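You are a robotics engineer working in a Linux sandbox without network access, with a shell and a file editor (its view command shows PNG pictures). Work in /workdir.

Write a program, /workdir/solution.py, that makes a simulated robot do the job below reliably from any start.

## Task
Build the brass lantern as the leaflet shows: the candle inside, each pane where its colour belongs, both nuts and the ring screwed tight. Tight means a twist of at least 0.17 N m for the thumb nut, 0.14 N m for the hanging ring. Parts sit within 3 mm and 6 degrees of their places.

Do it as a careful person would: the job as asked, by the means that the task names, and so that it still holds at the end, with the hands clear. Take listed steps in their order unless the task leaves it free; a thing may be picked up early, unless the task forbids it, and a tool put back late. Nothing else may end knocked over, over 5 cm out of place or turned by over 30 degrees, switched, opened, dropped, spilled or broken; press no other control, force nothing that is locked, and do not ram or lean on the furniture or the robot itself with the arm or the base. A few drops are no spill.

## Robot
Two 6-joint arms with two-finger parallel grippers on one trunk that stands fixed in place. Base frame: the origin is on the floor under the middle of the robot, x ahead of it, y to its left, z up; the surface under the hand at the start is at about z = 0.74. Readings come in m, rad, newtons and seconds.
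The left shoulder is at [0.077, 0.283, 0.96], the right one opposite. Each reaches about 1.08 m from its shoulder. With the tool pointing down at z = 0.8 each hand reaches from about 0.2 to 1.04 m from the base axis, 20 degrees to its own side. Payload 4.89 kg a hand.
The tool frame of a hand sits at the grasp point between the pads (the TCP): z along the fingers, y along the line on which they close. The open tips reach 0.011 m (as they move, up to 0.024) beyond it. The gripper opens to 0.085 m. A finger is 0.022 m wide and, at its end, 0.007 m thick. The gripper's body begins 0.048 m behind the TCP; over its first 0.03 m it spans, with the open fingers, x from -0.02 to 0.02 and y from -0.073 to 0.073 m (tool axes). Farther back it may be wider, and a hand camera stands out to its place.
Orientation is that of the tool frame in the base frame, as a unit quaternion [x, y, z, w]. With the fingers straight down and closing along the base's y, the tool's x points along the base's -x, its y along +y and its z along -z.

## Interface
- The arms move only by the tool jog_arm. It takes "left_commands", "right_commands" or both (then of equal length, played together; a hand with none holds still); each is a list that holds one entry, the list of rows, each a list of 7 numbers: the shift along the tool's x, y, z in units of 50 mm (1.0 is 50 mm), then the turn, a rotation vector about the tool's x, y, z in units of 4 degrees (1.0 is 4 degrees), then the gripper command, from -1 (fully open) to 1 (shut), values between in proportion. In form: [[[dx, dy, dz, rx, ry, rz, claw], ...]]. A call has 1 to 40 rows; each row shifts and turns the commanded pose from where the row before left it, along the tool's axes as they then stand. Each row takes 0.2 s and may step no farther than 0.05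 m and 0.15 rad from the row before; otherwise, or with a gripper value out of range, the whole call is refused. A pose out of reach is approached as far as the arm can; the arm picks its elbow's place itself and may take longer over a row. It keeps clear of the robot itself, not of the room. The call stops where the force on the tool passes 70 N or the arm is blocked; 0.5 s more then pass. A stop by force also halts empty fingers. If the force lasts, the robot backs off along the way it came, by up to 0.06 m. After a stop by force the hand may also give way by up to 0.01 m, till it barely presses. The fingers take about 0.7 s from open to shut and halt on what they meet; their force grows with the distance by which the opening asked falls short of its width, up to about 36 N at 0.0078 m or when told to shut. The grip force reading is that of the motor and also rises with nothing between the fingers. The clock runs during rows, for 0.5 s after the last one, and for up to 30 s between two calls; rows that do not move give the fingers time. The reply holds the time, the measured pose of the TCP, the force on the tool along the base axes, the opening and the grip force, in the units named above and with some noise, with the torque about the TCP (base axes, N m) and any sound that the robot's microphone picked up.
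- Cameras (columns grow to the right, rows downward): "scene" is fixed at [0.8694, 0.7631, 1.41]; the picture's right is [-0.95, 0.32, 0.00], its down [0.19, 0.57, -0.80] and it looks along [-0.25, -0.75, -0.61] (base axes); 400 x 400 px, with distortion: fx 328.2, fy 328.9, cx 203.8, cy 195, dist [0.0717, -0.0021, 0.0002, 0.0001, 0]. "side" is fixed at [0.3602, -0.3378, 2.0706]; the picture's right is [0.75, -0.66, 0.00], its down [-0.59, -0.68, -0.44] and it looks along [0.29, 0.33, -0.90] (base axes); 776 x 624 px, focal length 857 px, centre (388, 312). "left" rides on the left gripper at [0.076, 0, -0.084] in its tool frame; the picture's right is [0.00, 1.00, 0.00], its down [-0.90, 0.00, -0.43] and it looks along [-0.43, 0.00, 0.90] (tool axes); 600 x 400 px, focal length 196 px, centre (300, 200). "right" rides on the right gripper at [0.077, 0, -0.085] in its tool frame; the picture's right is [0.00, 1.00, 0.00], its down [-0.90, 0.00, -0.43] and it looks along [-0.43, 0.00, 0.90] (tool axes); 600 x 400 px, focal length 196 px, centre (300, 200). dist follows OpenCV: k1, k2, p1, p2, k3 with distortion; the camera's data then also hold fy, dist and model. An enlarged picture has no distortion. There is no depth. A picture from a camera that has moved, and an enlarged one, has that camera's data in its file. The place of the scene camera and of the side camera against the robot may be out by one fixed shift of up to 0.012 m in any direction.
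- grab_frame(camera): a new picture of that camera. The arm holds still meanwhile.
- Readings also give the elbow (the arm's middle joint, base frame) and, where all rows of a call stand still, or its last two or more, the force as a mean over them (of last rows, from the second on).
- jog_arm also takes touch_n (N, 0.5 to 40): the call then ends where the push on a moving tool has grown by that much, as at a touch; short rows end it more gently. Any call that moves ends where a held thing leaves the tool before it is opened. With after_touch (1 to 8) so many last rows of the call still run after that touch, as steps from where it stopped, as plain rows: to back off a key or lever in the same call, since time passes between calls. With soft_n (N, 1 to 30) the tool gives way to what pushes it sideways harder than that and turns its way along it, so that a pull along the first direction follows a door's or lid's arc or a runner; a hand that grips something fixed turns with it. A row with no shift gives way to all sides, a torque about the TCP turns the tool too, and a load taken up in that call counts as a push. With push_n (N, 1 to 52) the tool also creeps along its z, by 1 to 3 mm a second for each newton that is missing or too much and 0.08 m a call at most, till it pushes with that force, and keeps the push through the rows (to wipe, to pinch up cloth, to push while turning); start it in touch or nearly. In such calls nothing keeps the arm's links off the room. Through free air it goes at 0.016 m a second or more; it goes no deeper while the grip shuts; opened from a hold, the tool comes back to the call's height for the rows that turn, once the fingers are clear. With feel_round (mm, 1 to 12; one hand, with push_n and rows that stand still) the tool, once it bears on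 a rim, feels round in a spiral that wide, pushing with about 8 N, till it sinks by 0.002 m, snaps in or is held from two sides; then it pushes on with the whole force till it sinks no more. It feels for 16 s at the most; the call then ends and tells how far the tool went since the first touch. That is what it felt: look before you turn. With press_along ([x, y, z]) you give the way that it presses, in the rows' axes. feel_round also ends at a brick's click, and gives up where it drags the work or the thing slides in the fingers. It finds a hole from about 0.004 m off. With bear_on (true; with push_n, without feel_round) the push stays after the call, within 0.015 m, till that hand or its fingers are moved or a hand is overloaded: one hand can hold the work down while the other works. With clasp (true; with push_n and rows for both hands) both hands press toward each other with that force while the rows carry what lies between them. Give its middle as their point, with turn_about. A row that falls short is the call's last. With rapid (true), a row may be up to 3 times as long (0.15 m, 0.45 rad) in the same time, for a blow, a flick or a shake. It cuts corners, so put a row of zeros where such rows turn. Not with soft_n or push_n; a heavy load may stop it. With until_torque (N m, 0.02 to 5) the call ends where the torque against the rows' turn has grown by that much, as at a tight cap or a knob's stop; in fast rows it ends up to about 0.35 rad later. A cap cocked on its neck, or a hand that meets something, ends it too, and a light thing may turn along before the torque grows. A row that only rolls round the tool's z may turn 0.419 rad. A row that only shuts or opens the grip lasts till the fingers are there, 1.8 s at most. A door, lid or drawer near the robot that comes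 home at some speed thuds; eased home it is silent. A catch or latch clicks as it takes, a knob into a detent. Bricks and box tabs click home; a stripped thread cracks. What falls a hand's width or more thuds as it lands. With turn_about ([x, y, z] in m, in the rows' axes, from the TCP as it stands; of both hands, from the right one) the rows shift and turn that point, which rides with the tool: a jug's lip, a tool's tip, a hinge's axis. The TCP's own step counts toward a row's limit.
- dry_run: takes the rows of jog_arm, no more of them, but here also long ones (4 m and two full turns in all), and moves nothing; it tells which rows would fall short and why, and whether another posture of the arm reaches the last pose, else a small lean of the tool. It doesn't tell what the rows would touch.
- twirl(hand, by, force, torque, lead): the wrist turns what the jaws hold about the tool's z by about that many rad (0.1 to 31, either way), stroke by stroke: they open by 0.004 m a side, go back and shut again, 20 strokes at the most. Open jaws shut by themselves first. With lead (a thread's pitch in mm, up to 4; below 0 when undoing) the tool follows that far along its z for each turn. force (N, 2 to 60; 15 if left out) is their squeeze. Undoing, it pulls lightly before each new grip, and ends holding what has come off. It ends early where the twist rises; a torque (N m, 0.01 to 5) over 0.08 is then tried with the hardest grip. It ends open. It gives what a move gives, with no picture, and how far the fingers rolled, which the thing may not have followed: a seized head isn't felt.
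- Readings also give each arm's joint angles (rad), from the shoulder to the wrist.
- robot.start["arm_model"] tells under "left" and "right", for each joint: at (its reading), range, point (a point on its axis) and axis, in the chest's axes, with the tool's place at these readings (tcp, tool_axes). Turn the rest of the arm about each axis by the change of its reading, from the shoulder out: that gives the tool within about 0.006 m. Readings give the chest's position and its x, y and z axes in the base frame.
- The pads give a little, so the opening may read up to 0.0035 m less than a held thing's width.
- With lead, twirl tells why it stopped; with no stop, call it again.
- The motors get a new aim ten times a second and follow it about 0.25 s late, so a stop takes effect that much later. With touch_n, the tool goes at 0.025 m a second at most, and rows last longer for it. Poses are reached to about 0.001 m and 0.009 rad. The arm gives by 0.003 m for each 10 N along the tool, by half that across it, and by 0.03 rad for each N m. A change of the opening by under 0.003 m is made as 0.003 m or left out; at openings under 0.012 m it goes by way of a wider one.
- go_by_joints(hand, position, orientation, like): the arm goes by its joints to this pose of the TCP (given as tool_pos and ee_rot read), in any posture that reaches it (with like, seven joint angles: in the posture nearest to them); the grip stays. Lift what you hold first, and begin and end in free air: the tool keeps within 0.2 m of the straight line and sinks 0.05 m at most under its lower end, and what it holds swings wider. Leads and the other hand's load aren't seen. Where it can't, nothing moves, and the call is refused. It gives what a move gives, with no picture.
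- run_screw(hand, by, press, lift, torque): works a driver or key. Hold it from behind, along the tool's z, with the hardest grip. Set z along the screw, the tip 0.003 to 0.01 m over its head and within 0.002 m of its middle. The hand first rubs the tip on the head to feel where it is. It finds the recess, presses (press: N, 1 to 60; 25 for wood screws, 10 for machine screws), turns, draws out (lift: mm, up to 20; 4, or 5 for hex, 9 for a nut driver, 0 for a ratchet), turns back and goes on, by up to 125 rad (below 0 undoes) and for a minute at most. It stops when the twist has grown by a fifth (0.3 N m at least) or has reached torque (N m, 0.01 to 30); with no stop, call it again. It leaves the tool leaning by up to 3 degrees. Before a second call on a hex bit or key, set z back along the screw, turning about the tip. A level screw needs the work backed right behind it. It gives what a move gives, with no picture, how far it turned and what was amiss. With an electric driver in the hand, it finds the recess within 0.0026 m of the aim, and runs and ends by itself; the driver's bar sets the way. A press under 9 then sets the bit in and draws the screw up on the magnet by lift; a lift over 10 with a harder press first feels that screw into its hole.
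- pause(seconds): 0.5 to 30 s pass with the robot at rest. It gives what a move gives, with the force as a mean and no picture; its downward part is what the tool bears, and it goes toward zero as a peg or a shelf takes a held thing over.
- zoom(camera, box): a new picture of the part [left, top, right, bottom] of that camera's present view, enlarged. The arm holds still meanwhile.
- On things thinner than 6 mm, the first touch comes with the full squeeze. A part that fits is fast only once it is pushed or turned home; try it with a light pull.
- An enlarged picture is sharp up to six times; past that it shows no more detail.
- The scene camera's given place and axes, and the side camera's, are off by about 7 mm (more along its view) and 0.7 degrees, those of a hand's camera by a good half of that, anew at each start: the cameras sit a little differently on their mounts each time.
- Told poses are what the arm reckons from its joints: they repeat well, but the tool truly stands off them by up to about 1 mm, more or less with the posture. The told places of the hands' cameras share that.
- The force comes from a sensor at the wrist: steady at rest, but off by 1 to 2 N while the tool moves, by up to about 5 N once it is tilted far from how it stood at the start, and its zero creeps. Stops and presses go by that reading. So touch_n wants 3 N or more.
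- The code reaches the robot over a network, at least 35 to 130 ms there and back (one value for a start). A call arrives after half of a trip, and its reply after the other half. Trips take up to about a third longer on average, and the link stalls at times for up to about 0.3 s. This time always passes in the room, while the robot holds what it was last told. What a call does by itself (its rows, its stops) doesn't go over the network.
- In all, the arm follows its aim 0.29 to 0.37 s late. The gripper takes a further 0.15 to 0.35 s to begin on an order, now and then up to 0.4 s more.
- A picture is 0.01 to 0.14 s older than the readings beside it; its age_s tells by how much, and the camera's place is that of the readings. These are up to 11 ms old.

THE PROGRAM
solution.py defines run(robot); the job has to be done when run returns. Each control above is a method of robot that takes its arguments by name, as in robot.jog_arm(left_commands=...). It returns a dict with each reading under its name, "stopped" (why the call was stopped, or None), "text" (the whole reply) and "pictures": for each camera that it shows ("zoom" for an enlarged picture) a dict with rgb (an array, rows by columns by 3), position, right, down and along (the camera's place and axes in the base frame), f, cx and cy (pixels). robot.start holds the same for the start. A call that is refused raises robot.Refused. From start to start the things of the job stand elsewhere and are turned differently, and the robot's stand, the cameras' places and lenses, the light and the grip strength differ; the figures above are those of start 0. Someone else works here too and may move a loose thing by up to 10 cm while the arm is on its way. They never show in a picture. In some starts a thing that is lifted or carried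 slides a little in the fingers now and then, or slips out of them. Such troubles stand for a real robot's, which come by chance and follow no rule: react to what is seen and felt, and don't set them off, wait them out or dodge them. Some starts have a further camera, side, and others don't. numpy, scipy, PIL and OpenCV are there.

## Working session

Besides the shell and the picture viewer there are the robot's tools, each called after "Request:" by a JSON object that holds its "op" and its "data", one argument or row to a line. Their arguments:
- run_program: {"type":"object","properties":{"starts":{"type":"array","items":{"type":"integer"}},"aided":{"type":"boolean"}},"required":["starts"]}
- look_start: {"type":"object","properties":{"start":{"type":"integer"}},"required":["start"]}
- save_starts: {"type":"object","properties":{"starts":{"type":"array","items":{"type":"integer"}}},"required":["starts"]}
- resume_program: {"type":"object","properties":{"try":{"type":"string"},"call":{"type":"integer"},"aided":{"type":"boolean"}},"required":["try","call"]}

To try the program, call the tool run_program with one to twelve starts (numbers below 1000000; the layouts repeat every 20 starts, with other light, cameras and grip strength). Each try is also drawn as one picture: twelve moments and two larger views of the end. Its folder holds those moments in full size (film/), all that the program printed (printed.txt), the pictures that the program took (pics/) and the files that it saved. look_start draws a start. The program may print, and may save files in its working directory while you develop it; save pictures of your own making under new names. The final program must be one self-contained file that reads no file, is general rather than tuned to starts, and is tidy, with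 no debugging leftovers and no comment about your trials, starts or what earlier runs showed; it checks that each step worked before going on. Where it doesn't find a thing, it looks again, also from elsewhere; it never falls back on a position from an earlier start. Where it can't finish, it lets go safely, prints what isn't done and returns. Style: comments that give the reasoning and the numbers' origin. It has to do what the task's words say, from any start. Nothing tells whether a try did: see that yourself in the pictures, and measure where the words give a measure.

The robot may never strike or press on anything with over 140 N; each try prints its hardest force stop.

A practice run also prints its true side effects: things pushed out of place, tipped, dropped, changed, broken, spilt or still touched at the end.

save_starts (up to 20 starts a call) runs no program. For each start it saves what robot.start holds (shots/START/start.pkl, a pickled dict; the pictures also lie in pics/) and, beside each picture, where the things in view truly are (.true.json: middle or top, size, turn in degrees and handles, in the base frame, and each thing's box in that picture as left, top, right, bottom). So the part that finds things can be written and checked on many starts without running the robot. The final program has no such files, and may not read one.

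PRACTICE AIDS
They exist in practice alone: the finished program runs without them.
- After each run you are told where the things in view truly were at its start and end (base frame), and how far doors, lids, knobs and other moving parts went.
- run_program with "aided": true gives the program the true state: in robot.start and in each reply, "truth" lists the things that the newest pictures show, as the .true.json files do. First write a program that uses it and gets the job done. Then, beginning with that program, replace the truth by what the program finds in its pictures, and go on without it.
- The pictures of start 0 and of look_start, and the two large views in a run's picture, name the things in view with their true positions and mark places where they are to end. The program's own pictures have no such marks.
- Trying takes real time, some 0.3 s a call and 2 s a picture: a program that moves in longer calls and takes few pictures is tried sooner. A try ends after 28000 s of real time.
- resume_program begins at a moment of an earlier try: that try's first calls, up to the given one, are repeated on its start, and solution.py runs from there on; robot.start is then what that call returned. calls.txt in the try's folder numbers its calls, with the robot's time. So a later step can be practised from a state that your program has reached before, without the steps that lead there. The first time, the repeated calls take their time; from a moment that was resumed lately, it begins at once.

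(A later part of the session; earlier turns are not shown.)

```bash
cd /workdir; L=runs/013_start32/log.txt; n=$(grep -n "SEEN.*nut" $L | head -1 | cut -d: -f1); sed -n "$((n-22)),$((n+110))p" $L | cut -c1-210
```

```text
    [244] jog_arm l 1  t=534.8 p=[571.7 143.3 775.9] F=[-0.2 -0.5  1. ] T=[ 0.06 -0.04  0.  ] w=25.0 q7=0.002
    [245] jog_arm l 4  t=536.3 p=[570.9 143.1 800.5] F=[ 0.  -0.2 -0.8] T=[ 0.02 -0.01 -0.01] w=25.0 q7=0.002
    [246] jog_arm l 10  t=539.0 p=[ 571.9  144.  1059.8] F=[-0.4 -0.9 -0.1] T=[ 0.12 -0.06 -0.01] w=25.0 q7=0.0
    [247] jog_arm l 12  t=542.4 p=[ 688.1  127.3 1006.3] F=[ 0.1 -0.1  0.3] T=[0. 0. 0.] w=25.0 q7=-1.033
    [248] jog_arm r 1  t=544.3 p=[ 452.6 -520.8 1059.6] F=[-0.1  0.   0.3] T=[ 0.01 -0.01 -0.02] w=85.1 q7=-0.595
    [249] jog_arm r 14  t=547.9 p=[ 553.4   -2.2 1099.3] F=[-0.7 -1.1 -0.9] T=[ 0.23 -0.12 -0.02] w=85.1 q7=-0.307
    [250] jog_arm l 19 {'touch_n': 4} t=552.4 p=[688.1 126.9 928.1] F=[ 0.1 -0.3  0.2] T=[0.02 0.01 0.01] w=25.0 q7=-1.033
OWN 102_own_frame frame q 0.95  moved [-0.67  0.12 -0.  ] [ 0.   -0.   -0.24]
SIDE 103_side_frame frame q 0.89  moved [ 0.92 -0.82 -0.22] [ 0.03 -0.07 -0.01]
HELD 104_held_nut nut q 0.65 [0.62, 0.68] moved [-0.17  0.09 -0.47] [ 0.04  0.21 -0.02]
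MISS [-0.53  0.62 -0.73] [-0.03  0.25  0.28]
    [253] jog_arm l 4  t=555.4 p=[687.5 127.1 928. ] F=[-0.3 -0.6  0.4] T=[ 0.07 -0.06 -0.01] w=25.0 q7=-1.042
OWN 106_own_frame frame q 0.94  moved [0.11 0.1  0.  ] [ 0.   -0.    0.17]
SIDE 107_side_frame frame q 0.88  moved [ 0.94 -0.89 -0.2 ] [ 0.02 -0.08 -0.03]
HELD 108_held_nut nut q 0.62 [0.57, 0.57] moved [ 0.08 -0.07 -0.22] [0.11 0.04 0.01]
MISS [-0.04  0.39 -0.63] [ 0.22 -0.   -0.22]
    [256] jog_arm l 1  t=557.7 p=[687.5 126.2 928. ] F=[ 0.  -0.2  0.1] T=[ 0.01  0.   -0.01] w=25.0 q7=-1.031
    [257] jog_arm l 8 {'touch_n': 5} t=560.1 p=[687.4 126.5 918.8] F=[ 0.1 -0.4  0.7] T=[0.05 0.   0.  ] w=25.0 q7=-1.031 STOP stopped in row 8 (left hand): the force on the tool changed by as much as was asked
TOUCH 5.3
    [258] jog_arm l 1  t=561.4 p=[687.4 126.5 918.8] F=[ 0.2 -0.2  0.9] T=[0.02 0.02 0.01] w=35.5 q7=-1.031
    [259] jog_arm l 7  t=563.5 p=[ 687.2  126.9 1060. ] F=[-0.1 -0.5  0.2] T=[ 0.06 -0.02 -0.01] w=35.5 q7=-1.033
SIDE 110_side_frame frame q 0.89  moved [ 1.03 -0.7  -0.24] [ 0.02 -0.07 -0.02]
SEEN 111_seen_nut nut q 0.83  moved [-0.05 -0.01  0.03] [-0. -0. -0.]
    [261] jog_arm r 14  t=570.2 p=[ 450.1 -520.6 1060.3] F=[-0.2 -0.4 -0.1] T=[ 0.06 -0.01 -0.01] w=85.1 q7=-0.592
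    [262] jog_arm l 13  t=573.5 p=[687.1 127.  968.2] F=[-0.1 -0.6  0.5] T=[ 0.08 -0.01 -0.01] w=35.5 q7=0.005
LOCATE 112_locate_frame frame q 0.89  moved [-0.39  0.01 -0.  ] [ 0.   -0.    0.44]
    [264] jog_arm l 21  t=579.6 p=[687.1 127.1 968.1] F=[0.1 0.  0.3] T=[-0.01  0.    0.  ] w=35.5 q7=2.623
    [265] jog_arm l 14 {'touch_n': 4} t=583.1 p=[687.6 127.  917.2] F=[ 0.3 -0.4  0.8] T=[0.03 0.03 0.  ] w=35.5 q7=2.623
    [266] pause L F=[ 0.4 -0.5  0.8] Tz=0.01  R F=[-0.4 -0.6  0.1] Tz=-0.02
    [267] pause L F=[ 0.5 -0.4  0.7] Tz=0.01  R F=[-0.4 -0.5  0.2] Tz=-0.01
    [268] pause L F=[ 0.1 -0.5  0.6] Tz=0.0  R F=[-0.5 -0.7  0.1] Tz=-0.02
    [269] pause L F=[ 0.2 -0.4  0.6] Tz=0.01  R F=[-0.3 -0.5  0.3] Tz=-0.02
    [270] jog_arm l 1  t=589.2 p=[687.4 126.8 917.3] F=[-0.4 -0.6  1. ] T=[-0.02  0.05 -0.01] w=25.0 q7=2.632
    [271] jog_arm l 1  t=590.2 p=[687.4 126.8 917.3] F=[-0.8 -0.4  0.9] T=[ 0.03 -0.05  0.02] w=25.0 q7=2.56
    [272] pause L F=[-0.6 -0.5  0.8] Tz=0.03  R F=[-0.1 -0.7  0.2] Tz=-0.02
    [273] pause L F=[-0.5 -0.3  0.8] Tz=0.02  R F=[-0.3 -0.6  0.3] Tz=-0.01
    [274] pause L F=[-0.6 -0.3  1. ] Tz=0.02  R F=[-0.3 -0.6  0.3] Tz=-0.02
    [275] pause L F=[-0.4 -0.6  1.2] Tz=0.03  R F=[-0.2 -0.6  0.2] Tz=-0.01
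TWIST 0.018 59.69
    [276] jog_arm l 1  t=595.5 p=[687.4 126.8 917.3] F=[-0.1 -0.4  1. ] T=[0.06 0.02 0.02] w=25.0 q7=2.489
    [277] pause L F=[ 0.1 -0.9  0.7] Tz=0.02  R F=[ 0.  -0.8  0.3] Tz=-0.01
    [278] pause L F=[-0.1 -0.4  1. ] Tz=0.02  R F=[-0.2 -0.7  0.1] Tz=-0.02
    [279] pause L F=[-0.2 -0.4  1. ] Tz=0.02  R F=[-0.3 -0.6  0.3] Tz=-0.02
    [280] pause L F=[ 0.5 -0.4  0.8] Tz=0.02  R F=[-0.2 -0.6  0.3] Tz=-0.02
TWIST 0.012 59.62
    [281] jog_arm l 20 {'until_torque': 0.1} t=604.6 p=[687.4 127.1 916.6] F=[0.8 2.6 0.9] T=[0.03 0.   0.02] w=25.0 q7=-2.604
    [282] jog_arm l 1  t=606.1 p=[687.4 126.3 916.6] F=[-0.1 -0.1  0.6] T=[ 0.   -0.02 -0.01] w=35.5 q7=-2.602
    [283] jog_arm l 19  t=610.7 p=[687.5 126.6 918.2] F=[0.  0.  0.7] T=[0.   0.01 0.  ] w=35.5 q7=2.377
    [284] jog_arm l 1  t=612.0 p=[687.3 126.5 918.6] F=[-0.4 -0.5  0.5] T=[ 0.02  0.   -0.01] w=25.0 q7=2.379
    [285] jog_arm l 19 {'until_torque': 0.1} t=616.6 p=[687.6 127.1 917.8] F=[0.7 3.1 1.2] T=[ 0.02 -0.06  0.02] w=25.0 q7=-2.601
    [286] jog_arm l 1  t=617.9 p=[687.3 126.2 917.8] F=[0.  0.  0.5] T=[-0.02 -0.02  0.  ] w=35.5 q7=-2.604
    [287] jog_arm l 19  t=622.5 p=[687.2 126.1 918. ] F=[-0.2 -0.2  0.7] T=[ 0.01 -0.03  0.  ] w=35.5 q7=2.379
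    [288] jog_arm l 1  t=624.0 p=[687.4 126.3 918.2] F=[0.9 0.5 0.9] T=[ 0.05 -0.04  0.  ] w=25.0 q7=2.377
    [289] jog_arm l 19 {'until_torque': 0.1} t=628.5 p=[687.7 127.1 917.2] F=[0.4 2.8 0.9] T=[ 0.   -0.07  0.02] w=25.0 q7=-2.601
    [290] jog_arm l 1  t=629.6 p=[687.6 126.  917.5] F=[ 0.  -0.1  0.3] T=[ 0.01  0.   -0.01] w=35.5 q7=-2.601
    [291] jog_arm l 19  t=634.1 p=[686.7 125.9 918.3] F=[ 0.  -0.1  0.2] T=[0.01 0.   0.  ] w=35.5 q7=2.377
    [292] jog_arm l 1  t=635.4 p=[687.1 126.3 918.7] F=[2.1 1.7 0.8] T=[ 0.03 -0.01  0.01] w=25.0 q7=2.381
    [293] jog_arm l 19 {'until_torque': 0.1} t=640.0 p=[687.3 127.2 917.8] F=[0.6 2.9 3.2] T=[ 0.02 -0.02  0.01] w=25.0 q7=-2.597
    [294] jog_arm l 1  t=641.7 p=[687.4 127.3 917.8] F=[ 0.  -0.3  0.3] T=[ 0.04 -0.01 -0.01] w=35.5 q7=-2.599
    [295] jog_arm l 19  t=646.2 p=[686.1 125.6 918. ] F=[ 0.2 -0.5  0.9] T=[ 0.06  0.03 -0.01] w=35.5 q7=2.382
    [296] jog_arm l 1  t=647.5 p=[686.8 126.2 918.4] F=[2.1 1.6 1.1] T=[ 0.06 -0.04  0.01] w=25.0 q7=2.382
    [297] jog_arm l 19 {'until_torque': 0.1} t=652.0 p=[687.  126.9 917.6] F=[1.5 4.1 0.5] T=[ 0.21 -0.09  0.02] w=25.0 q7=-2.592
    [298] jog_arm l 1  t=653.8 p=[687.1 127.  917.6] F=[-0.1 -0.2  0.2] T=[ 0.01 -0.03 -0.01] w=35.5 q7=-2.594
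    [299] jog_arm l 19  t=658.3 p=[686.5 124.9 918.2] F=[-0.1 -0.2  0.7] T=[ 0.01 -0.01  0.  ] w=35.5 q7=2.377
    [300] jog_arm l 1  t=659.6 p=[687.  125.3 918.4] F=[1.9 1.6 0.7] T=[ 0.   -0.04  0.01] w=25.0 q7=2.377
    [301] jog_arm l 19 {'until_torque': 0.1} t=665.0 p=[686.7 127.2 917.8] F=[1.1 8.1 1.5] T=[-0.01 -0.07 -0.01] w=25.0 q7=-2.597
    [302] jog_arm l 1  t=666.8 p=[686.5 127.4 917.7] F=[ 0.2 -0.1  1. ] T=[ 0.    0.02 -0.01] w=35.5 q7=-2.601
    [303] jog_arm l 19  t=671.3 p=[686.7 123.7 918.2] F=[0.  0.  0.5] T=[-0.01  0.   -0.01] w=35.5 q7=2.381
    [304] jog_arm l 1  t=672.6 p=[686.6 123.6 918.3] F=[-0.8 -0.6  1.1] T=[ 0.    0.04 -0.02] w=25.0 q7=2.377
    [305] jog_arm l 19 {'until_torque': 0.1} t=677.9 p=[687.6 127.6 917.9] F=[1.7 8.3 1.8] T=[ 0.13 -0.01 -0.01] w=25.0 q7=-2.601
    [306] jog_arm l 1  t=679.9 p=[687.6 127.4 918. ] F=[ 0.6 -0.1  0.8] T=[-0.01  0.07  0.  ] w=35.5 q7=-2.602
    [307] jog_arm l 19  t=684.5 p=[686.4 122.9 918.1] F=[0.5 0.2 0.5] T=[-0.03  0.06 -0.01] w=35.8 q7=2.382
    [308] jog_arm l 1  t=685.8 p=[686.8 123.2 918.3] F=[1.7 1.4 0.8] T=[ 0.01 -0.04  0.  ] w=25.0 q7=2.382
    [309] jog_arm l 19 {'until_torque': 0.1} t=690.1 p=[686.7 129.4 918. ] F=[-0.4  1.8  0.8] T=[ 0.09  0.04 -0.03] w=25.0 q7=-0.155 STOP stopped in row 11 (left hand): the torque grew by the amount asked; the 
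    [310] jog_arm l 1  t=691.0 p=[687.7 129.2 918.1] F=[ 0.2 10.1  2.3] T=[0.33 0.03 0.1 ] w=25.0 q7=-0.211
    [311] pause L F=[0.3 9.8 2.1] Tz=0.05  R F=[-0.3 -0.2  0.6] Tz=0.0
    [312] pause L F=[0.4 9.9 1.9] Tz=0.05  R F=[-0.1  0.   0.5] Tz=0.0
    [313] pause L F=[0.5 9.6 1.8] Tz=0.06  R F=[-0.2 -0.1  0.5] Tz=0.0
    [314] pause L F=[0.7 9.6 1.9] Tz=0.06  R F=[-0.2 -0.1  0.4] Tz=-0.01
TWIST 0.048 22.09
    [315] jog_arm l 1  t=696.4 p=[688.4 128.7 918.5] F=[1.7 9.  0.9] T=[ 0.33 -0.07  0.12] w=25.0 q7=-0.278
    [316] pause L F=[1.1 9.1 1. ] Tz=0.11  R F=[-0.1 -0.1  0.6] Tz=0.0
    [317] pause L F=[0.8 8.9 0.9] Tz=0.09  R F=[-0.3 -0.1  0.6] Tz=0.0
    [318] pause L F=[1.  9.2 0.8] Tz=0.09  R F=[-0.1  0.   0.6] Tz=0.0
    [319] pause L F=[0.8 9.  0.8] Tz=0.08  R F=[-0.2 -0.1  0.4] Tz=-0.01
TWIST 0.085 22.02
    [320] jog_arm l 1  t=701.8 p=[688.4 128.3 918.7] F=[0.3 9.6 0.8] T=[ 0.24 -0.22  0.14] w=25.0 q7=-0.349
    [321] pause L F=[0.9 9.3 1.3] Tz=0.09  R F=[-0.3 -0.2  0.4] Tz=0.0
    [322] pause L F=[0.7 9.2 1.1] Tz=0.08  R F=[-0.2 -0.1  0.6] Tz=0.0
    [323] pause L F=[0.6 9.2 1.1] Tz=0.08  R F=[-0.2 -0.2  0.6] Tz=0.0
    [324] pause L F=[0.6 9.2 1. ] Tz=0.07  R F=[-0.4 -0.2  0.5] Tz=-0.01
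TWIST 0.073 21.95
    [325] jog_arm l 1  t=707.1 p=[688.2 128.4 918.6] F=[2.1 8.1 0.6] T=[ 0.15 -0.03  0.16] w=25.0 q7=-0.421
    [326] pause L F=[1.5 9.  1.1] Tz=0.08  R F=[-0.1 -0.3  0.6] Tz=0.0
    [327] pause L F=[1.1 8.9 1.5] Tz=0.08  R F=[-0.4 -0.3  0.6] Tz=0.0
    [328] pause L F=[1.2 8.8 1.3] Tz=0.08  R F=[-0.4 -0.4  0.5] Tz=0.0
    [329] pause L F=[1.2 8.6 1.1] Tz=0.07  R F=[-0.2 -0.3  0.3] Tz=0.0
TWIST 0.07 21.88
    [330] jog_arm l 1  t=712.4 p=[688.2 128.2 918.6] F=[1.9 7.3 0.5] T=[ 0.3  -0.15  0.19] w=25.0 q7=-0.485
    [331] pause L F=[1.6 7.9 0.7] Tz=0.12  R F=[-0.2 -0.3  0.5] Tz=0.0
    [332] pause L F=[1.7 7.7 0.7] Tz=0.09  R F=[-0.4 -0.2  0.4] Tz=-0.01
    [333] pause L F=[1.6 7.4 0.7] Tz=0.08  R F=[-0.2 -0.5  0.4] Tz=0.0
    [334] pause L F=[1.5 7.4 0.8] Tz=0.08  R F=[-0.4 -0.2  0.6] Tz=-0.01
TWIST 0.085 21.81
    [335] jog_arm l 1  t=717.6 p=[688.3 128.2 918.6] F=[1.5 8.9 1.7] T=[ 0.2  -0.07  0.29] w=25.0 q7=-0.555
    [336] pause L F=[1.5 9.4 2. ] Tz=0.24  R F=[-0.2 -0.2  0.6] Tz=0.0
    [337] pause L F=[0.3 9.4 2.1] Tz=0.18  R F=[-0.2 -0.4  0.4] Tz=0.0
    [338] pause L F=[-0.3  9.4  1.6] Tz=0.04  R F=[-0.3 -0.4  0.6] Tz=0.0
    [339] pause L F=[-0.2  9.2  2.1] Tz=0.16  R F=[-0.3 -0.2  0.5] Tz=0.0
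TWIST 0.148 21.74
    [340] jog_arm l 1  t=723.0 p=[688.6 127.9 918.2] F=[3.4 6.3 0.7] T=[ 0.29 -0.15  0.3 ] w=25.0 q7=-0.625
    [341] pause L F=[2.9 6.8 1.1] Tz=0.15  R F=[-0.3 -0.3  0.6] Tz=0.0
    [342] pause L F=[2.4 7.1 0.7] Tz=0.12  R F=[-0.2 -0.3  0.6] Tz=0.0
    [343] pause L F=[2.5 6.8 0.7] Tz=0.13  R F=[-0.3 -0.3  0.6] Tz=0.0
    [344] pause L F=[2.1 6.9 0.7] Tz=0.11  R F=[-0.2 -0.3  0.5] Tz=0.0
TWIST 0.12 21.67
    [345] jog_arm l 1  t=728.3 p=[688.7 127.9 917.9] F=[2.7 6.9 0.6] T=[ 0.19 -0.14  0.28] w=25.0 q7=-0.696
    [346] pause L F=[2.8 7.  0.4] Tz=0.17  R F=[-0.2 -0.3  0.5] Tz=0.0
    [347] pause L F=[2.3 7.  0.6] Tz=0.13  R F=[-0.3 -0.2  0.5] Tz=0.0
    [348] pause L F=[2.1 7.  0.6] Tz=0.11  R F=[-0.2 -0.3  0.4] Tz=0.0
    [349] pause L F=[2.1 7.2 0.7] Tz=0.1  R F=[-0.4 -0.3  0.5] Tz=-0.01
TWIST 0.12 21.6
    [350] jog_arm l 1  t=733.6 p=[688.9 127.4 918.1] F=[3.1 6.1 1. ] T=[ 0.15 -0.15  0.26] w=25.0 q7=-0.768
    [351] pause L F=[3.2 6.4 0.8] Tz=0.15  R F=[-0.2 -0.2  0.5] Tz=0.0
    [352] pause L F=[2.2 6.5 0.9] Tz=0.1  R F=[-0.3 -0.3  0.5] Tz=-0.01
    [353] pause L F=[2.4 6.7 0.8] Tz=0.13  R F=[-0.2 -0.5  0.4] Tz=0.0
    [354] pause L F=[2.  6.7 0.5] Tz=0.15  R F=[ 0.  -0.3  0.5] Tz=0.01
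TWIST 0.125 21.53
    [355] jog_arm l 1  t=738.9 p=[688.8 126.9 918. ] F=[4.1 4.2 0.4] T=[ 0.16 -0.16  0.28] w=25.0 q7=-0.834
    [356] pause L F=[3.5 4.2 0.8] Tz=0.2  R F=[-0.3 -0.3  0.4] Tz=0.0
    [357] pause L F=[3.2 4.2 0.7] Tz=0.14  R F=[-0.2 -0.3  0.5] Tz=0.0
    [358] pause L F=[3.6 4.3 0.7] Tz=0.11  R F=[-0.3 -0.3  0.5] Tz=0.0
    [359] pause L F=[3.6 4.2 0.6] Tz=0.09  R F=[-0.3 -0.4  0.7] Tz=-0.01
```

```bash
cd /workdir; for r in runs/00[6-9]*; do echo "== $r $(ls $r | wc -l)"; ls $r/*.txt; grep -il "ring" $r/*.txt; done; ls old
```

```text
== runs/006_start8 14
runs/006_start8/calls.txt
runs/006_start8/printed.txt
== runs/007_start12 32
runs/007_start12/calls.txt
runs/007_start12/printed.txt
== runs/007_start13 44
runs/007_start13/calls.txt
runs/007_start13/printed.txt
== runs/007_start15 38
runs/007_start15/calls.txt
runs/007_start15/printed.txt
== runs/008_start1 187
runs/008_start1/calls.txt
runs/008_start1/printed.txt
== runs/008_start12 199
runs/008_start12/calls.txt
runs/008_start12/printed.txt
== runs/008_start13 187
runs/008_start13/calls.txt
runs/008_start13/printed.txt
== runs/008_start15 183
runs/008_start15/calls.txt
runs/008_start15/printed.txt
== runs/009_start12 51
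runs/009_start12/calls.txt
runs/009_start12/printed.txt
runs/009_start12/printed.txt
src_run012
x1.py
x2.py
x3.py
x_base.py
y1.py
y2.py
y3.py
```

```bash
cd /workdir; cut -c1-260 runs/009_start12/printed.txt | tail -90; tail -30 runs/009_start12/calls.txt | cut -c1-200
```

```text
right_finger_force: 0.1
right_joint angles: [-0.131, 0.152, 0.0, 1.73, 1.986, 0.881, -1.403]
right_elbow: [0.124, -0.4211, 1.38]
chest position: [0.0001, 0.0001, 0.96]
chest axes: [[1.0, 0.0, 0.0], [0.0, 1.0, 0.0], [0.0, 0.0, 1.0]]
fingers rolled: 9.791
strokes: 6
stopped: the twist at the wrist rose to the torque asked for
[{'name': 'lantern frame', 'centre': [0.691, 0.047, 0.814], 'size': [0.176, 0.135, 0.148], 'yaw': -88.0, 'tilt': 0, 'foot_top_z': [0.74, 0.888]}, {'name': 'thumb nut', 'centre': [0.693, -0.033, 0.892], 'size': [0.025, 0.025, 0.03], 'yaw': -143.0, 'tilt': 0, 'f
    [5] jog_arm l 1  t=649.0 p=[693.5 -33.2 912.9] F=[0.8 1.2 0.9] T=[-0.02  0.11  0.08] w=24.8 ff=37.9 q7=-0.276
    [6] jog_arm l 4  t=650.5 p=[693.5 -33.2 912.9] F=[-0.4  0.   0.6] T=[-0.26  0.2   0.11] w=24.8 ff=38.5 q7=-0.283
    [7] jog_arm l 4  t=652.1 p=[693.5 -33.2 912.9] F=[0.6 1.2 0.8] T=[-0.18  0.19  0.2 ] w=24.8 ff=38.1 q7=-0.297
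    [8] jog_arm l 4  t=653.6 p=[693.5 -33.2 912.9] F=[0.8 1.1 0.1] T=[0.02 0.03 0.19] w=24.8 ff=37.2 q7=-0.311
    [9] jog_arm l 4  t=655.1 p=[693.5 -33.2 912.9] F=[ 0.6 -1.4  0. ] T=[0.15 0.   0.15] w=24.8 ff=37.7 q7=-0.328
    [10] jog_arm l 4  t=656.9 p=[693.4 -33.2 912.9] F=[ 0.3 -1.2  0. ] T=[ 0.15 -0.01  0.18] w=24.8 ff=37.6 q7=-0.342
    [11] jog_arm l 4  t=658.4 p=[693.4 -33.2 912.8] F=[0.4 0.4 0.5] T=[-0.24  0.27  0.17] w=24.8 ff=37.4 q7=-0.354
    [12] jog_arm l 4  t=659.9 p=[693.4 -33.2 912.8] F=[-0.4 -0.1  1.1] T=[-0.21  0.16  0.22] w=24.8 ff=37.9 q7=-0.37
    [13] jog_arm l 4  t=661.5 p=[693.4 -33.2 912.8] F=[-0.2  0.4  1.1] T=[-0.23  0.21  0.19] w=24.8 ff=38.0 q7=-0.386
    [14] jog_arm l 1  t=662.8 p=[693.4 -33.2 912.8] F=[0.2 0.  0.2] T=[-0.02  0.03 -0.03] w=40.7 ff=0.2 q7=-0.396
    [15] jog_arm l 22  t=668.0 p=[ 418.7  519.7 1099.8] F=[ 0.3 -0.8  0.4] T=[0.09 0.04 0.01] w=40.7 ff=0.0 q7=-0.635
    [16] jog_arm r 17  t=672.1 p=[ 419.8 -520.6 1100.2] F=[-0.1  0.1  0. ] T=[-0.02 -0.03  0.  ] w=84.8 ff=0.1 q7=-0.639
    [17] jog_arm r 1  t=673.6 p=[ 419.9 -520.6 1100.2] F=[0.  0.  0.2] T=[-0.02 -0.01  0.  ] w=50.0 ff=0.0 q7=-0.639
    [18] jog_arm r 21  t=678.5 p=[ 719.2 -107.   817.9] F=[ 2.9 -6.   4.3] T=[ 0.74  0.32 -0.05] w=50.0 ff=1.3 q7=-0.169
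locate 003_ring moved [0.19 0.58 0.11] [ 0.   -0.05  0.02] q 0.87
    [20] jog_arm r 1  t=679.8 p=[ 719.  -106.7  800.8] F=[  1.4 -11.5   9.9] T=[1.47 0.25 0.11] w=50.4 ff=2.3 q7=-0.175
    [21] jog_arm r 9 {'touch_n': 4} t=681.0 p=[ 719.8 -107.5  796.5] F=[ 0.  -3.7 -2.9] T=[ 0.18 -0.04  0.06] w=49.6 ff=0.1 q7=-0.176 STOP stopped in row 3 (right hand): the force on the tool changed by as much as was asked; the commanded pose now lies on the 
touch stopped in row 3 (right hand): the force on the tool changed by as much as was asked; the commanded pose now lies on the row's line, as far along as the tool got
    [23] jog_arm r 1  t=682.9 p=[ 719.4 -107.3  797.9] F=[-0.5  0.1 -0.3] T=[-0.02 -0.07  0.  ] w=0.0 ff=30.6 q7=-0.176
    [24] jog_arm r 4  t=684.4 p=[ 719.3 -107.3  827.8] F=[ 0.3 -0.2 -0.9] T=[ 0.02  0.03 -0.01] w=0.0 ff=30.8 q7=-0.176
    [25] jog_arm r 8  t=686.7 p=[ 719.5 -107.2 1041. ] F=[-0.1 -0.1 -0.6] T=[ 0.01 -0.02  0.  ] w=0.0 ff=30.0 q7=-0.176
[-0.35  0.03 -0.19] [-0.26 -1.1   0.58]
A [ 501.37  -55.78 1109.4 ] [-97.75  94.91  48.12] (np.float64(0.08600670777672231), 0.46402988761685593, np.float64(1.4817473746099128))
B [ 500.     14.99 1111.3 ] [  0.   161.09 -80.32] (np.float64(-0.17052470473204812), 0.4625857008447765, np.float64(0.2786835018102242))
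    [27] jog_arm r 17  t=691.0 p=[ 501.3 -155.7 1109.7] F=[-0.5 -1.1 -0.6] T=[ 0.18 -0.05 -0.04] w=0.0 ff=30.1 q7=-1.84
    [28] jog_arm r 5  t=692.7 p=[ 500.6  -56.  1109.4] F=[-0.6 -1.8 -0.6] T=[ 0.22 -0.07 -0.05] w=0.0 ff=29.4 q7=-1.48
    [29] jog_arm l 1  t=693.9 p=[ 418.8  519.6 1099.8] F=[ 0.1 -0.2 -0.3] T=[0.02 0.02 0.  ] w=29.5 ff=0.0 q7=-0.635
    [30] jog_arm l 13  t=697.2 p=[ 499.3  134.2 1200.6] F=[ 0.6 -0.3 -2. ] T=[-0.2   0.07  0.03] w=29.5 ff=0.0 q7=-0.148
    [31] jog_arm l 5  t=698.9 p=[ 500.    54.7 1140.4] F=[ 0.3 -0.4 -1.5] T=[-0.14  0.04  0.09] w=29.5 ff=0.1 q7=0.15
meet [ 0.44  0.25 -0.28] [-0.01  0.09  0.78] -0.015279883772733175
    [34] jog_arm l 7  t=701.4 p=[ 499.7   15.2 1110.5] F=[ 1.3 -0.5 -1.4] T=[-0.12  0.15 -0.04] w=29.5 ff=0.1 q7=0.284
meet [ 0.97 -0.88  0.96] [-1.81 -1.23 -0.78] 0.028787450936561824
    [37] jog_arm l 1  t=703.0 p=[ 499.7   15.2 1110.6] F=[ 0.7 -0.4 -1.3] T=[-0.13  0.1   0.02] w=0.0 ff=30.4 q7=0.284
    [38] jog_arm r 1  t=704.7 p=[ 500.7  -56.2 1109.4] F=[-0.8 -1.6 -0.5] T=[ 0.2  -0.09 -0.08] w=50.0 ff=0.0 q7=-1.48
    [39] jog_arm l 6  t=706.7 p=[ 499.5   79.3 1158.7] F=[ 0.7 -1.1 -1.3] T=[-0.06  0.06  0.  ] w=0.0 ff=30.8 q7=0.058
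    [40] jog_arm r 5  t=708.4 p=[ 503.  -119.2 1158.8] F=[-0.8 -1.  -0.8] T=[ 0.17 -0.07 -0.08] w=50.0 ff=0.1 q7=-1.707
    [41] jog_arm r 20  t=713.1 p=[ 420.1 -521.4 1099.9] F=[-0.4 -0.2 -0.1] T=[ 0.03 -0.07  0.  ] w=50.0 ff=0.0 q7=-0.641
    [42] jog_arm l 16  t=717.1 p=[ 548.9 -118.4  793. ] F=[-0.2 -0.5  0.6] T=[ 0.06 -0.02  0.01] w=0.0 ff=30.9 q7=0.663
[ 1.11 -0.48  6.97] [ 0.12 -0.11 -0.02]
    [44] jog_arm l 8 {'touch_n': 4.0} t=719.6 p=[ 549.6 -117.8  777.5] F=[ 0.6 -0.5  0.5] T=[0.05 0.11 0.02] w=0.0 ff=30.7 q7=0.663
False
    [45] jog_arm l 1  t=720.9 p=[ 549.6 -117.8  777.4] F=[ 0.8 -0.2  0.8] T=[0.02 0.12 0.02] w=30.0 ff=0.0 q7=0.663
    [46] jog_arm l 4  t=722.5 p=[ 549.6 -118.   827.9] F=[ 0.6 -0.5  0.6] T=[0.04 0.1  0.  ] w=30.0 ff=0.2 q7=0.663
    [47] jog_arm l 1  t=723.4 p=[ 549.6 -118.   827.8] F=[ 0.8 -0.8  0.2] T=[ 0.09  0.12 -0.02] w=30.0 ff=0.0 q7=0.663
    [48] jog_arm l 15  t=727.2 p=[ 551.3 -119.7  826.6] F=[-0.2 -0.2  0.5] T=[ 0.01 -0.01  0.  ] w=30.0 ff=0.2 q7=0.651
locate 011_ring2 moved [-8.  4.  0.] [0. 0. 6.] q -0.0
    [50] jog_arm l 1  t=728.5 p=[ 558.3 -124.1  806.1] F=[ 0.6 -0.3  0.3] T=[0.02 0.09 0.  ] w=30.0 ff=0.1 q7=0.754
    [51] jog_arm l 9 {'touch_n': 4} t=731.0 p=[ 558.2 -124.3  775.7] F=[0.4 0.2 0.1] T=[-0.05  0.07  0.01] w=30.0 ff=0.1 q7=0.754
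touch None
    [53] jog_arm l 1  t=732.4 p=[ 558.2 -124.3  775.7] F=[0.3 0.1 0.1] T=[-0.04  0.05  0.01] w=0.0 ff=30.7 q7=0.754
    [54] jog_arm l 4  t=734.0 p=[ 558.  -124.2  806.2] F=[0.4 0.2 0.3] T=[-0.05  0.05 -0.03] w=0.0 ff=30.2 q7=0.754
    [55] jog_arm l 8  t=736.3 p=[ 559.4 -123.2 1038.9] F=[ 0.6  0.6 -0.2] T=[-0.1   0.1  -0.02] w=0.0 ff=30.1 q7=0.752
    [56] jog_arm l 4  t=737.9 p=[ 559.4 -122.9 1079.4] F=[0.1 0.3 0.5] T=[-0.05  0.02 -0.02] w=0.0 ff=30.1 q7=0.752
watch 105.00000000000001 [ 643.9  -127.78 1153.62] [-88.27 115.03  32.13]
    [57] jog_arm r 1  t=739.4 p=[ 420.2 -521.2 1099.9] F=[-0.8 -0.4 -0.3] T=[ 0.05 -0.12  0.01] w=85.3 ff=0.0 q7=-0.641
    [58] jog_arm r 17  t=743.5 p=[ 642.5 -139.  1158.2] F=[-12.5 -37.7   6.3] T=[1.1  0.1  2.35] w=85.5 ff=1.6 q7=-1.339
    [59] jog_arm l 16  t=747.5 p=[692.7  48.8 995.5] F=[0.4 0.  0.4] T=[-0.02  0.07  0.  ] w=0.0 ff=30.2 q7=-1.203
frame [0. 0. 0.] [0. 0. 0.] q 0.0
watch [ 0.05  0.08 -0.01] [0.01 0.   0.08] q 0.88
inhand ring delta [0.56 0.55 0.73] [-0.25  1.17 -0.04] q -0.1 -0.02
ERROR [ 2.65 -1.28 -1.99] [-0.18 -1.   -0.01]
    [62] jog_arm l 6  t=750.3 p=[691.7  47.  997. ] F=[0.8 0.4 0.9] T=[-0.08  0.1   0.01] w=0.0 ff=30.9 q7=-1.206
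frame [0. 0. 0.] [0. 0. 0.] q 0.0
watch [ 0.06  0.12 -0.11] [0.01 0.   0.1 ] q 0.89
inhand ring delta [-0.52  0.92  2.64] [-0.   -0.1   0.34] q -0.25 0.0
ERROR [-0.39 -1.21 -3.31] [-0.04  0.3  -0.33]
    [65] jog_arm l 6  t=753.1 p=[ 691.2   47.8 1000. ] F=[ 0.6  0.6 -0.2] T=[-0.12  0.07  0.01] w=0.0 ff=31.2 q7=-1.201
frame [0. 0. 0.] [0. 0. 0.] q 0.0
watch [ 0.03  0.1  -0.07] [0.01 0.   0.09] q 0.9
inhand ring delta [ 1.26  0.23 -0.61] [0.42 2.81 0.11] q -0.17 0.08
ERROR [ 3.31 -0.78  0.41] [ 0.54 -2.79 -0.12]
    [68] jog_arm l 5  t=755.8 p=[690.6  45.6 999.3] F=[ 0.4 -0.2  0.6] T=[0.02 0.07 0.02] w=0.0 ff=30.8 q7=-1.211
frame [0. 0. 0.] [0. 0. 0.] q 0.0
watch [ 0.04  0.12 -0.01] [ 0.01 -0.    0.08] q 0.89
inhand ring delta [-0.63  0.05 -1.5 ] [ 0.31 -1.21  0.05] q -0.18 -0.01
ERROR [-1.9  -0.37  1.34] [ 0.26  1.27 -0.21]
    [71] jog_arm l 11 {'touch_n': 4.0} t=759.6 p=[690.6  45.5 980.5] F=[0.6 0.4 3.3] T=[-0.03  0.08  0.01] w=0.0 ff=30.6 q7=-1.211
touch False [-2.18 -0.43 -4.75] [ 0.34  1.08 -0.17]
    [73] jog_arm l 1  t=761.4 p=[690.2  45.6 978.9] F=[ 0.2 -0.2  0.2] T=[0.   0.04 0.  ] w=46.1 ff=0.1 q7=-1.211
    [74] jog_arm l 3  t=762.8 p=[690.2  45.6 978.9] F=[ 0.6 -0.3  0.4] T=[0.01 0.11 0.  ] w=46.1 ff=0.0 q7=-1.211
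[{'name': 'hanging ring', 'centre': [0.738, -0.096, 0.748], 'size': [0.039, 0.026, 0.048], 'yaw': 114.0, 'tilt': 106, 'foot_top_z': [0.729, 0.767]}]
306 722.5 s jog_arm
307 723.4 s jog_arm
308 727.2 s jog_arm
309 727.3 s zoom
310 728.5 s jog_arm
311 731.0 s jog_arm
312 731.0 s zoom
313 732.4 s jog_arm
314 734.0 s jog_arm
315 736.3 s jog_arm
316 737.9 s jog_arm
317 739.4 s jog_arm
318 743.5 s jog_arm
319 747.5 s jog_arm
320 747.6 s zoom
321 747.6 s zoom
322 750.3 s jog_arm
323 750.4 s zoom
324 750.5 s zoom
325 753.1 s jog_arm
326 753.2 s zoom
327 753.3 s zoom
328 755.8 s jog_arm
329 755.8 s zoom
330 755.9 s zoom
331 759.6 s jog_arm
332 759.7 s zoom
333 761.4 s jog_arm
334 762.8 s jog_arm
335 762.8 s zoom
```

```bash
cd /workdir; cut -c1-260 runs/008_start13/printed.txt | tail -50; cat old/y3.py | head -120
```

```text
    [221] jog_arm r 9 {'touch_n': 4} t=404.4 p=[ 505.6 -388.1  821.5] F=[-0.4  0.4  0.4] T=[-0.04 -0.06  0.  ] w=48.0 ff=0.2 q7=0.702
touch None
    [223] jog_arm r 1  t=406.7 p=[ 505.5 -388.1  821.6] F=[-0.4  0.4  0.6] T=[ 0.05 -0.23  0.  ] w=23.6 ff=33.0 q7=0.7
    [224] jog_arm r 4  t=408.2 p=[ 505.1 -388.2  851.7] F=[-0.8  1.4 -2.7] T=[-0.21 -0.1  -0.02] w=23.6 ff=32.9 q7=0.702
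    [225] jog_arm r 7  t=410.3 p=[ 505.4 -387.1 1040.2] F=[-0.3  0.3 -2.1] T=[-0.05 -0.03 -0.03] w=23.6 ff=33.0 q7=0.703
watch 105.00000000000001 [ 561.29  206.81 1091.91] [ 88.27 115.03 -32.13]
    [226] jog_arm l 17  t=414.5 p=[ 560.3  207.  1091.9] F=[-0.1  0.8 -0.6] T=[-0.14 -0.03  0.  ] w=85.2 ff=0.0 q7=-1.436
    [227] jog_arm r 25  t=420.2 p=[607.3  31.4 973.4] F=[-0.6  0.2 -2. ] T=[-0.03 -0.06  0.  ] w=23.6 ff=32.6 q7=-1.386
frame [-0.26 -0.41  0.  ] [-0.   -0.   -0.13] q 0.7
watch [ 1.55 -0.43  0.07] [0.   0.02 0.15] q 0.79
inhand roof delta [-0.23  0.17  2.84] [ 0.09  0.13 -2.29] q 0.89 0.82
ERROR [-0.06 -1.99 -3.84] [0.29 0.16 2.59]
    [230] jog_arm r 6  t=423.7 p=[608.3  28.9 976.9] F=[ 0.  -0.1 -1.8] T=[0.02 0.   0.  ] w=23.6 ff=33.2 q7=-1.346
frame [0.29 0.   0.  ] [-0.   -0.   -0.06] q 0.92
watch [ 1.3  -0.39  0.01] [0.   0.02 0.19] q 0.81
inhand roof delta [-0.01  0.02 -0.  ] [ 0.01 -0.01 -0.03] q 0.9 0.78
ERROR [ 0.18 -0.18 -0.65] [-0.23  0.07  0.06]
    [233] jog_arm r 13 {'touch_n': 4.0} t=428.4 p=[608.1  28.8 958.7] F=[-0.9  0.4 -1.9] T=[-0.05 -0.1  -0.01] w=23.6 ff=32.4 q7=-1.346 STOP stopped in row 12 (right hand): the force on the tool changed by as much as was asked; the commanded pose now lies on t
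touch True [ 0.33 -0.36  0.19] [-0.15  0.07  0.07]
    [234] jog_arm r 1  t=429.9 p=[608.1  28.8 958.8] F=[-0.6  0.1  0.3] T=[-0.02 -0.08  0.  ] w=49.9 ff=0.1 q7=-1.346
    [235] jog_arm r 5  t=431.7 p=[ 608.1   28.6 1039.7] F=[-0.4  0.9 -0.4] T=[-0.14 -0.03  0.01] w=49.9 ff=0.2 q7=-1.346
    [236] jog_arm r 17  t=435.8 p=[ 418.5 -519.3 1101.5] F=[-0.7  0.6 -0.1] T=[-0.07 -0.07 -0.02] w=49.9 ff=0.0 q7=-0.634
    [237] jog_arm l 1  t=437.3 p=[ 560.4  207.  1091.9] F=[-0.1  0.3 -0.5] T=[-0.07 -0.04  0.  ] w=48.4 ff=0.0 q7=-1.436
    [238] jog_arm l 24  t=442.9 p=[502.2 294.3 825.9] F=[ 0.1  0.1 -0.2] T=[-0.04  0.   -0.01] w=48.4 ff=0.1 q7=0.211
locate 081_nut moved [-0.59 -0.13 -0.  ] [ -0.     0.   -17.75] q 0.9
    [240] jog_arm l 3  t=444.5 p=[503.6 294.3 805.1] F=[0.  0.1 0.1] T=[-0.03  0.    0.  ] w=48.4 ff=0.0 q7=-0.106
    [241] jog_arm l 9 {'touch_n': 4} t=447.1 p=[503.8 294.6 774.8] F=[-0.2 -0.1  0.1] T=[-0.01 -0.03  0.  ] w=48.4 ff=0.2 q7=-0.106
touch None
    [243] jog_arm l 1  t=449.2 p=[503.7 294.6 774.8] F=[-0.3 -0.1  0.1] T=[ 0.   -0.02  0.  ] w=24.8 ff=33.0 q7=-0.106
    [244] jog_arm l 4  t=450.8 p=[503.6 294.5 805. ] F=[ 0.4  0.  -1. ] T=[-0.01  0.06 -0.02] w=24.8 ff=32.3 q7=-0.106
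    [245] jog_arm l 8  t=453.1 p=[ 502.8  294.4 1040.5] F=[ 0.4 -0.3 -0.7] T=[ 0.02  0.04 -0.03] w=24.8 ff=33.4 q7=-0.106
watch 105.00000000000001 [ 636.31 -113.47 1080.3 ] [-88.27 115.03  32.13]
    [246] jog_arm r 1  t=454.6 p=[ 418.7 -519.1 1101.5] F=[-0.3 -0.4  0.2] T=[ 0.05 -0.04 -0.01] w=84.8 ff=0.1 q7=-0.634
    [247] jog_arm r 17  t=458.8 p=[ 635.9 -112.9 1080.3] F=[-0.4  0.5  0.3] T=[-0.19  0.   -0.03] w=84.8 ff=0.0 q7=-1.183
    [248] jog_arm l 13  t=462.1 p=[683.7  53.2 928.4] F=[ 0.4  0.7 -0.5] T=[-0.11  0.05  0.  ] w=24.8 ff=32.2 q7=0.023
frame [-0.08 -0.11  0.  ] [ 0.   -0.   -0.04] q 0.0
watch [-0.28  1.35  0.89] [ 0.02  0.03 -0.01] q 0.89
inhand nut delta [-0.45 -0.02  0.17] [-0.07 -0.15  0.03] q 0.73 0.22
ERROR [ 0.44 -0.12  0.32] [-0.26  0.29 -0.15]
    [251] jog_arm l 5  t=465.2 p=[684.2  52.9 928.5] F=[ 0.5  0.  -0.5] T=[-0.02  0.05  0.  ] w=24.8 ff=32.5 q7=0.021
frame [-0.03 -0.01  0.  ] [ 0. -0. -0.] q 0.0
watch [-0.2   1.33  0.88] [ 0.02  0.04 -0.02] q 0.88
inhand nut delta [-0.02 -0.03  0.02] [-0.06  0.05 -0.06] q 0.77 0.29
ERROR [-0.09  0.24 -0.04] [ 0.08 -0.09 -0.09]
    [254] jog_arm l 11 {'touch_n': 4.0} t=468.7 p=[685.5  52.9 921.5] F=[2.  1.6 0.8] T=[ 0.   -0.07 -0.01] w=24.8 ff=32.5 q7=0.021 STOP stopped in row 7 (left hand): the force on the tool changed by as much as was asked; the commanded pose now lies on the row
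touch True [-0.98 -0.06  9.06] [ 0.02  0.15 -0.18]
    [257] twirl l  {'hand': 'left', 'by': 12.0, 'lead': 1.0, 'torque': 0.22} t=511.4 p=[685.7  53.2 920.2] F=[ 0.2  0.2 -0.2] T=[-0.04  0.02  0.  ] w=36.7 ff=0.0 q7=-2.543
       >> fingers rolled: 12.008
       >> strokes: 5
[-0.8  -0.93  7.76] [   0.     -0.49 -147.4 ]
def run(robot):
    robot=Spy(robot); L,R=Hand(robot,'left'),Hand(robot,'right')
    W=truth_things(robot.start['truth']); F=[T for m,s,T in W if m=='frame']
    R.park()
    for hand in (L,R):
        for x,y in((0.60,0.45),(0.82,0.45),(0.78,0.12),(0.60,0.12)):
            hand.travel(hand.drawn_in(hanging((x,y*hand.sign+0.05,CRUISE))))
            dump(hand.look(),'survey')
            F=F or [T for m,s,T in truth_things(robot.truth) if m=='frame']
        for yaw in np.radians([-80,0,80]):
            hand.go(*([hand.drawn_in(hanging((*F[0][:2,3],CRUISE),yaw))] if yaw<-1 else []),hand.drawn_in(hanging((*F[0][:2,3],0.98),yaw)))
            dump(hand.look(apply(F[0],FRAME.corners)),'cal')
        hand.park()
```

```bash
cd /workdir; for r in runs/01[23]*; do echo "== $r"; grep -n "TROUBLE\|left the tool\|slid" $r/log.txt | cut -c1-200 | head -12; cat $r/printed.txt | tail -3 | cut -c1-250; done; grep -h "torque grew" runs/013_start32/calls.txt | head -2; grep -A1 "STOP.*torque grew" runs/013_start38/log.txt | head -4 | cut -c1-400
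```

```text
== runs/012_start21
46:    [42] jog_arm r 4  t=97.6 p=[ 631.7 -197.5  846.1] F=[-0.2 -0.1  0.5] T=[ 0.   -0.05 -0.01] w=0.0 q7=-0.349 STOP stopped in row 4 (right hand): the held thing left the tool; the commanded pose i
47:TROUBLE the roof slipped out of the right hand
    _,hand,run,skip=min(options,key=first); n=round(np.degrees(kind.period)/15)
                    ~~~^^^^^^^^^^^^^^^^^^^
ValueError: min() iterable argument is empty
== runs/012_start26
    _,hand,run,skip=min(options,key=first); n=round(np.degrees(kind.period)/15)
                    ~~~^^^^^^^^^^^^^^^^^^^
ValueError: min() iterable argument is empty
== runs/012_start32
96:TROUBLE the roof does not go in
101:TROUBLE there is no room to set the roof down
104:TROUBLE there is no room to set the roof down
107:TROUBLE there is no room to set the roof down
110:TROUBLE there is no room to set the roof down
  File "solution.py", line 1053, in free_spot
    raise Trouble(f"there is no room to set the {thing} down")
<run_path>.Trouble: there is no room to set the roof down
== runs/012_start38
    _,hand,run,skip=min(options,key=first); n=round(np.degrees(kind.period)/15)
                    ~~~^^^^^^^^^^^^^^^^^^^
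ValueError: min() iterable argument is empty
== runs/013_start23
202:TROUBLE the green pane does not go in
257:TROUBLE the green pane does not go in
312:TROUBLE the green pane does not go in
367:TROUBLE the green pane does not go in
427:TROUBLE the green pane does not go in
Stopped, because the green pane does not go in. Not done: put in the green pane; put in the green pane; put in the blue pane; put in the blue pane; put in the roof; put in the nut; put in the nut; put in the ring.
== runs/013_start28
234:TROUBLE the blue pane does not go in
309:TROUBLE the blue pane does not go in
364:TROUBLE the blue pane does not go in
419:TROUBLE the blue pane does not go in
479:TROUBLE the blue pane does not go in
484:    [376] jog_arm l 18  t=743.3 p=[ 821.9  240.9 1060.7] F=[-1.1  1.4  1. ] T=[-0.24 -0.14 -0.01] w=0.0 q7=1.119 STOP stopped in row 10 (left hand): the held thing left the tool; the commanded pos
Stopped, because the blue pane does not go in. Not done: put in the blue pane; put in the blue pane; put in the roof; put in the nut; put in the nut; put in the ring.
The hands are not clear, because the blue pane slipped out of the left hand.
== runs/013_start32
120:TROUBLE the red pane can't be lined up
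2285:TROUBLE the nut turns without getting tight
5280:TROUBLE the nut turns without getting tight
10457:TROUBLE the nut turns without getting tight
== runs/013_start38
2251:TROUBLE the nut turns without getting tight
7435:TROUBLE the nut turns without getting tight
12622:TROUBLE the nut turns without getting tight
    [309] jog_arm l 20 {'until_torque': 0.1} t=659.6 p=[717.4  47.1 918. ] F=[ 1.4 -0.3  0.5] T=[ 0.01  0.17 -0.22] w=24.8 q7=0.916 STOP stopped in row 9 (left hand): the torque grew by the amount asked; the commanded pose is now the measured one
    [310] jog_arm l 1  t=660.5 p=[717.4  47.1 918. ] F=[ 0.4 -0.2  0.9] T=[-0.05  0.06  0.23] w=24.8 q7=0.866
--
    [833] jog_arm l 5 {'until_torque': 0.1} t=1244.8 p=[717.9  47.1 917.7] F=[0.  0.8 1.8] T=[-0.12  0.01 -0.31] w=24.8 q7=-1.398 STOP stopped in row 2 (left hand): the torque grew by the amount asked; the commanded pose is now the measured one
```

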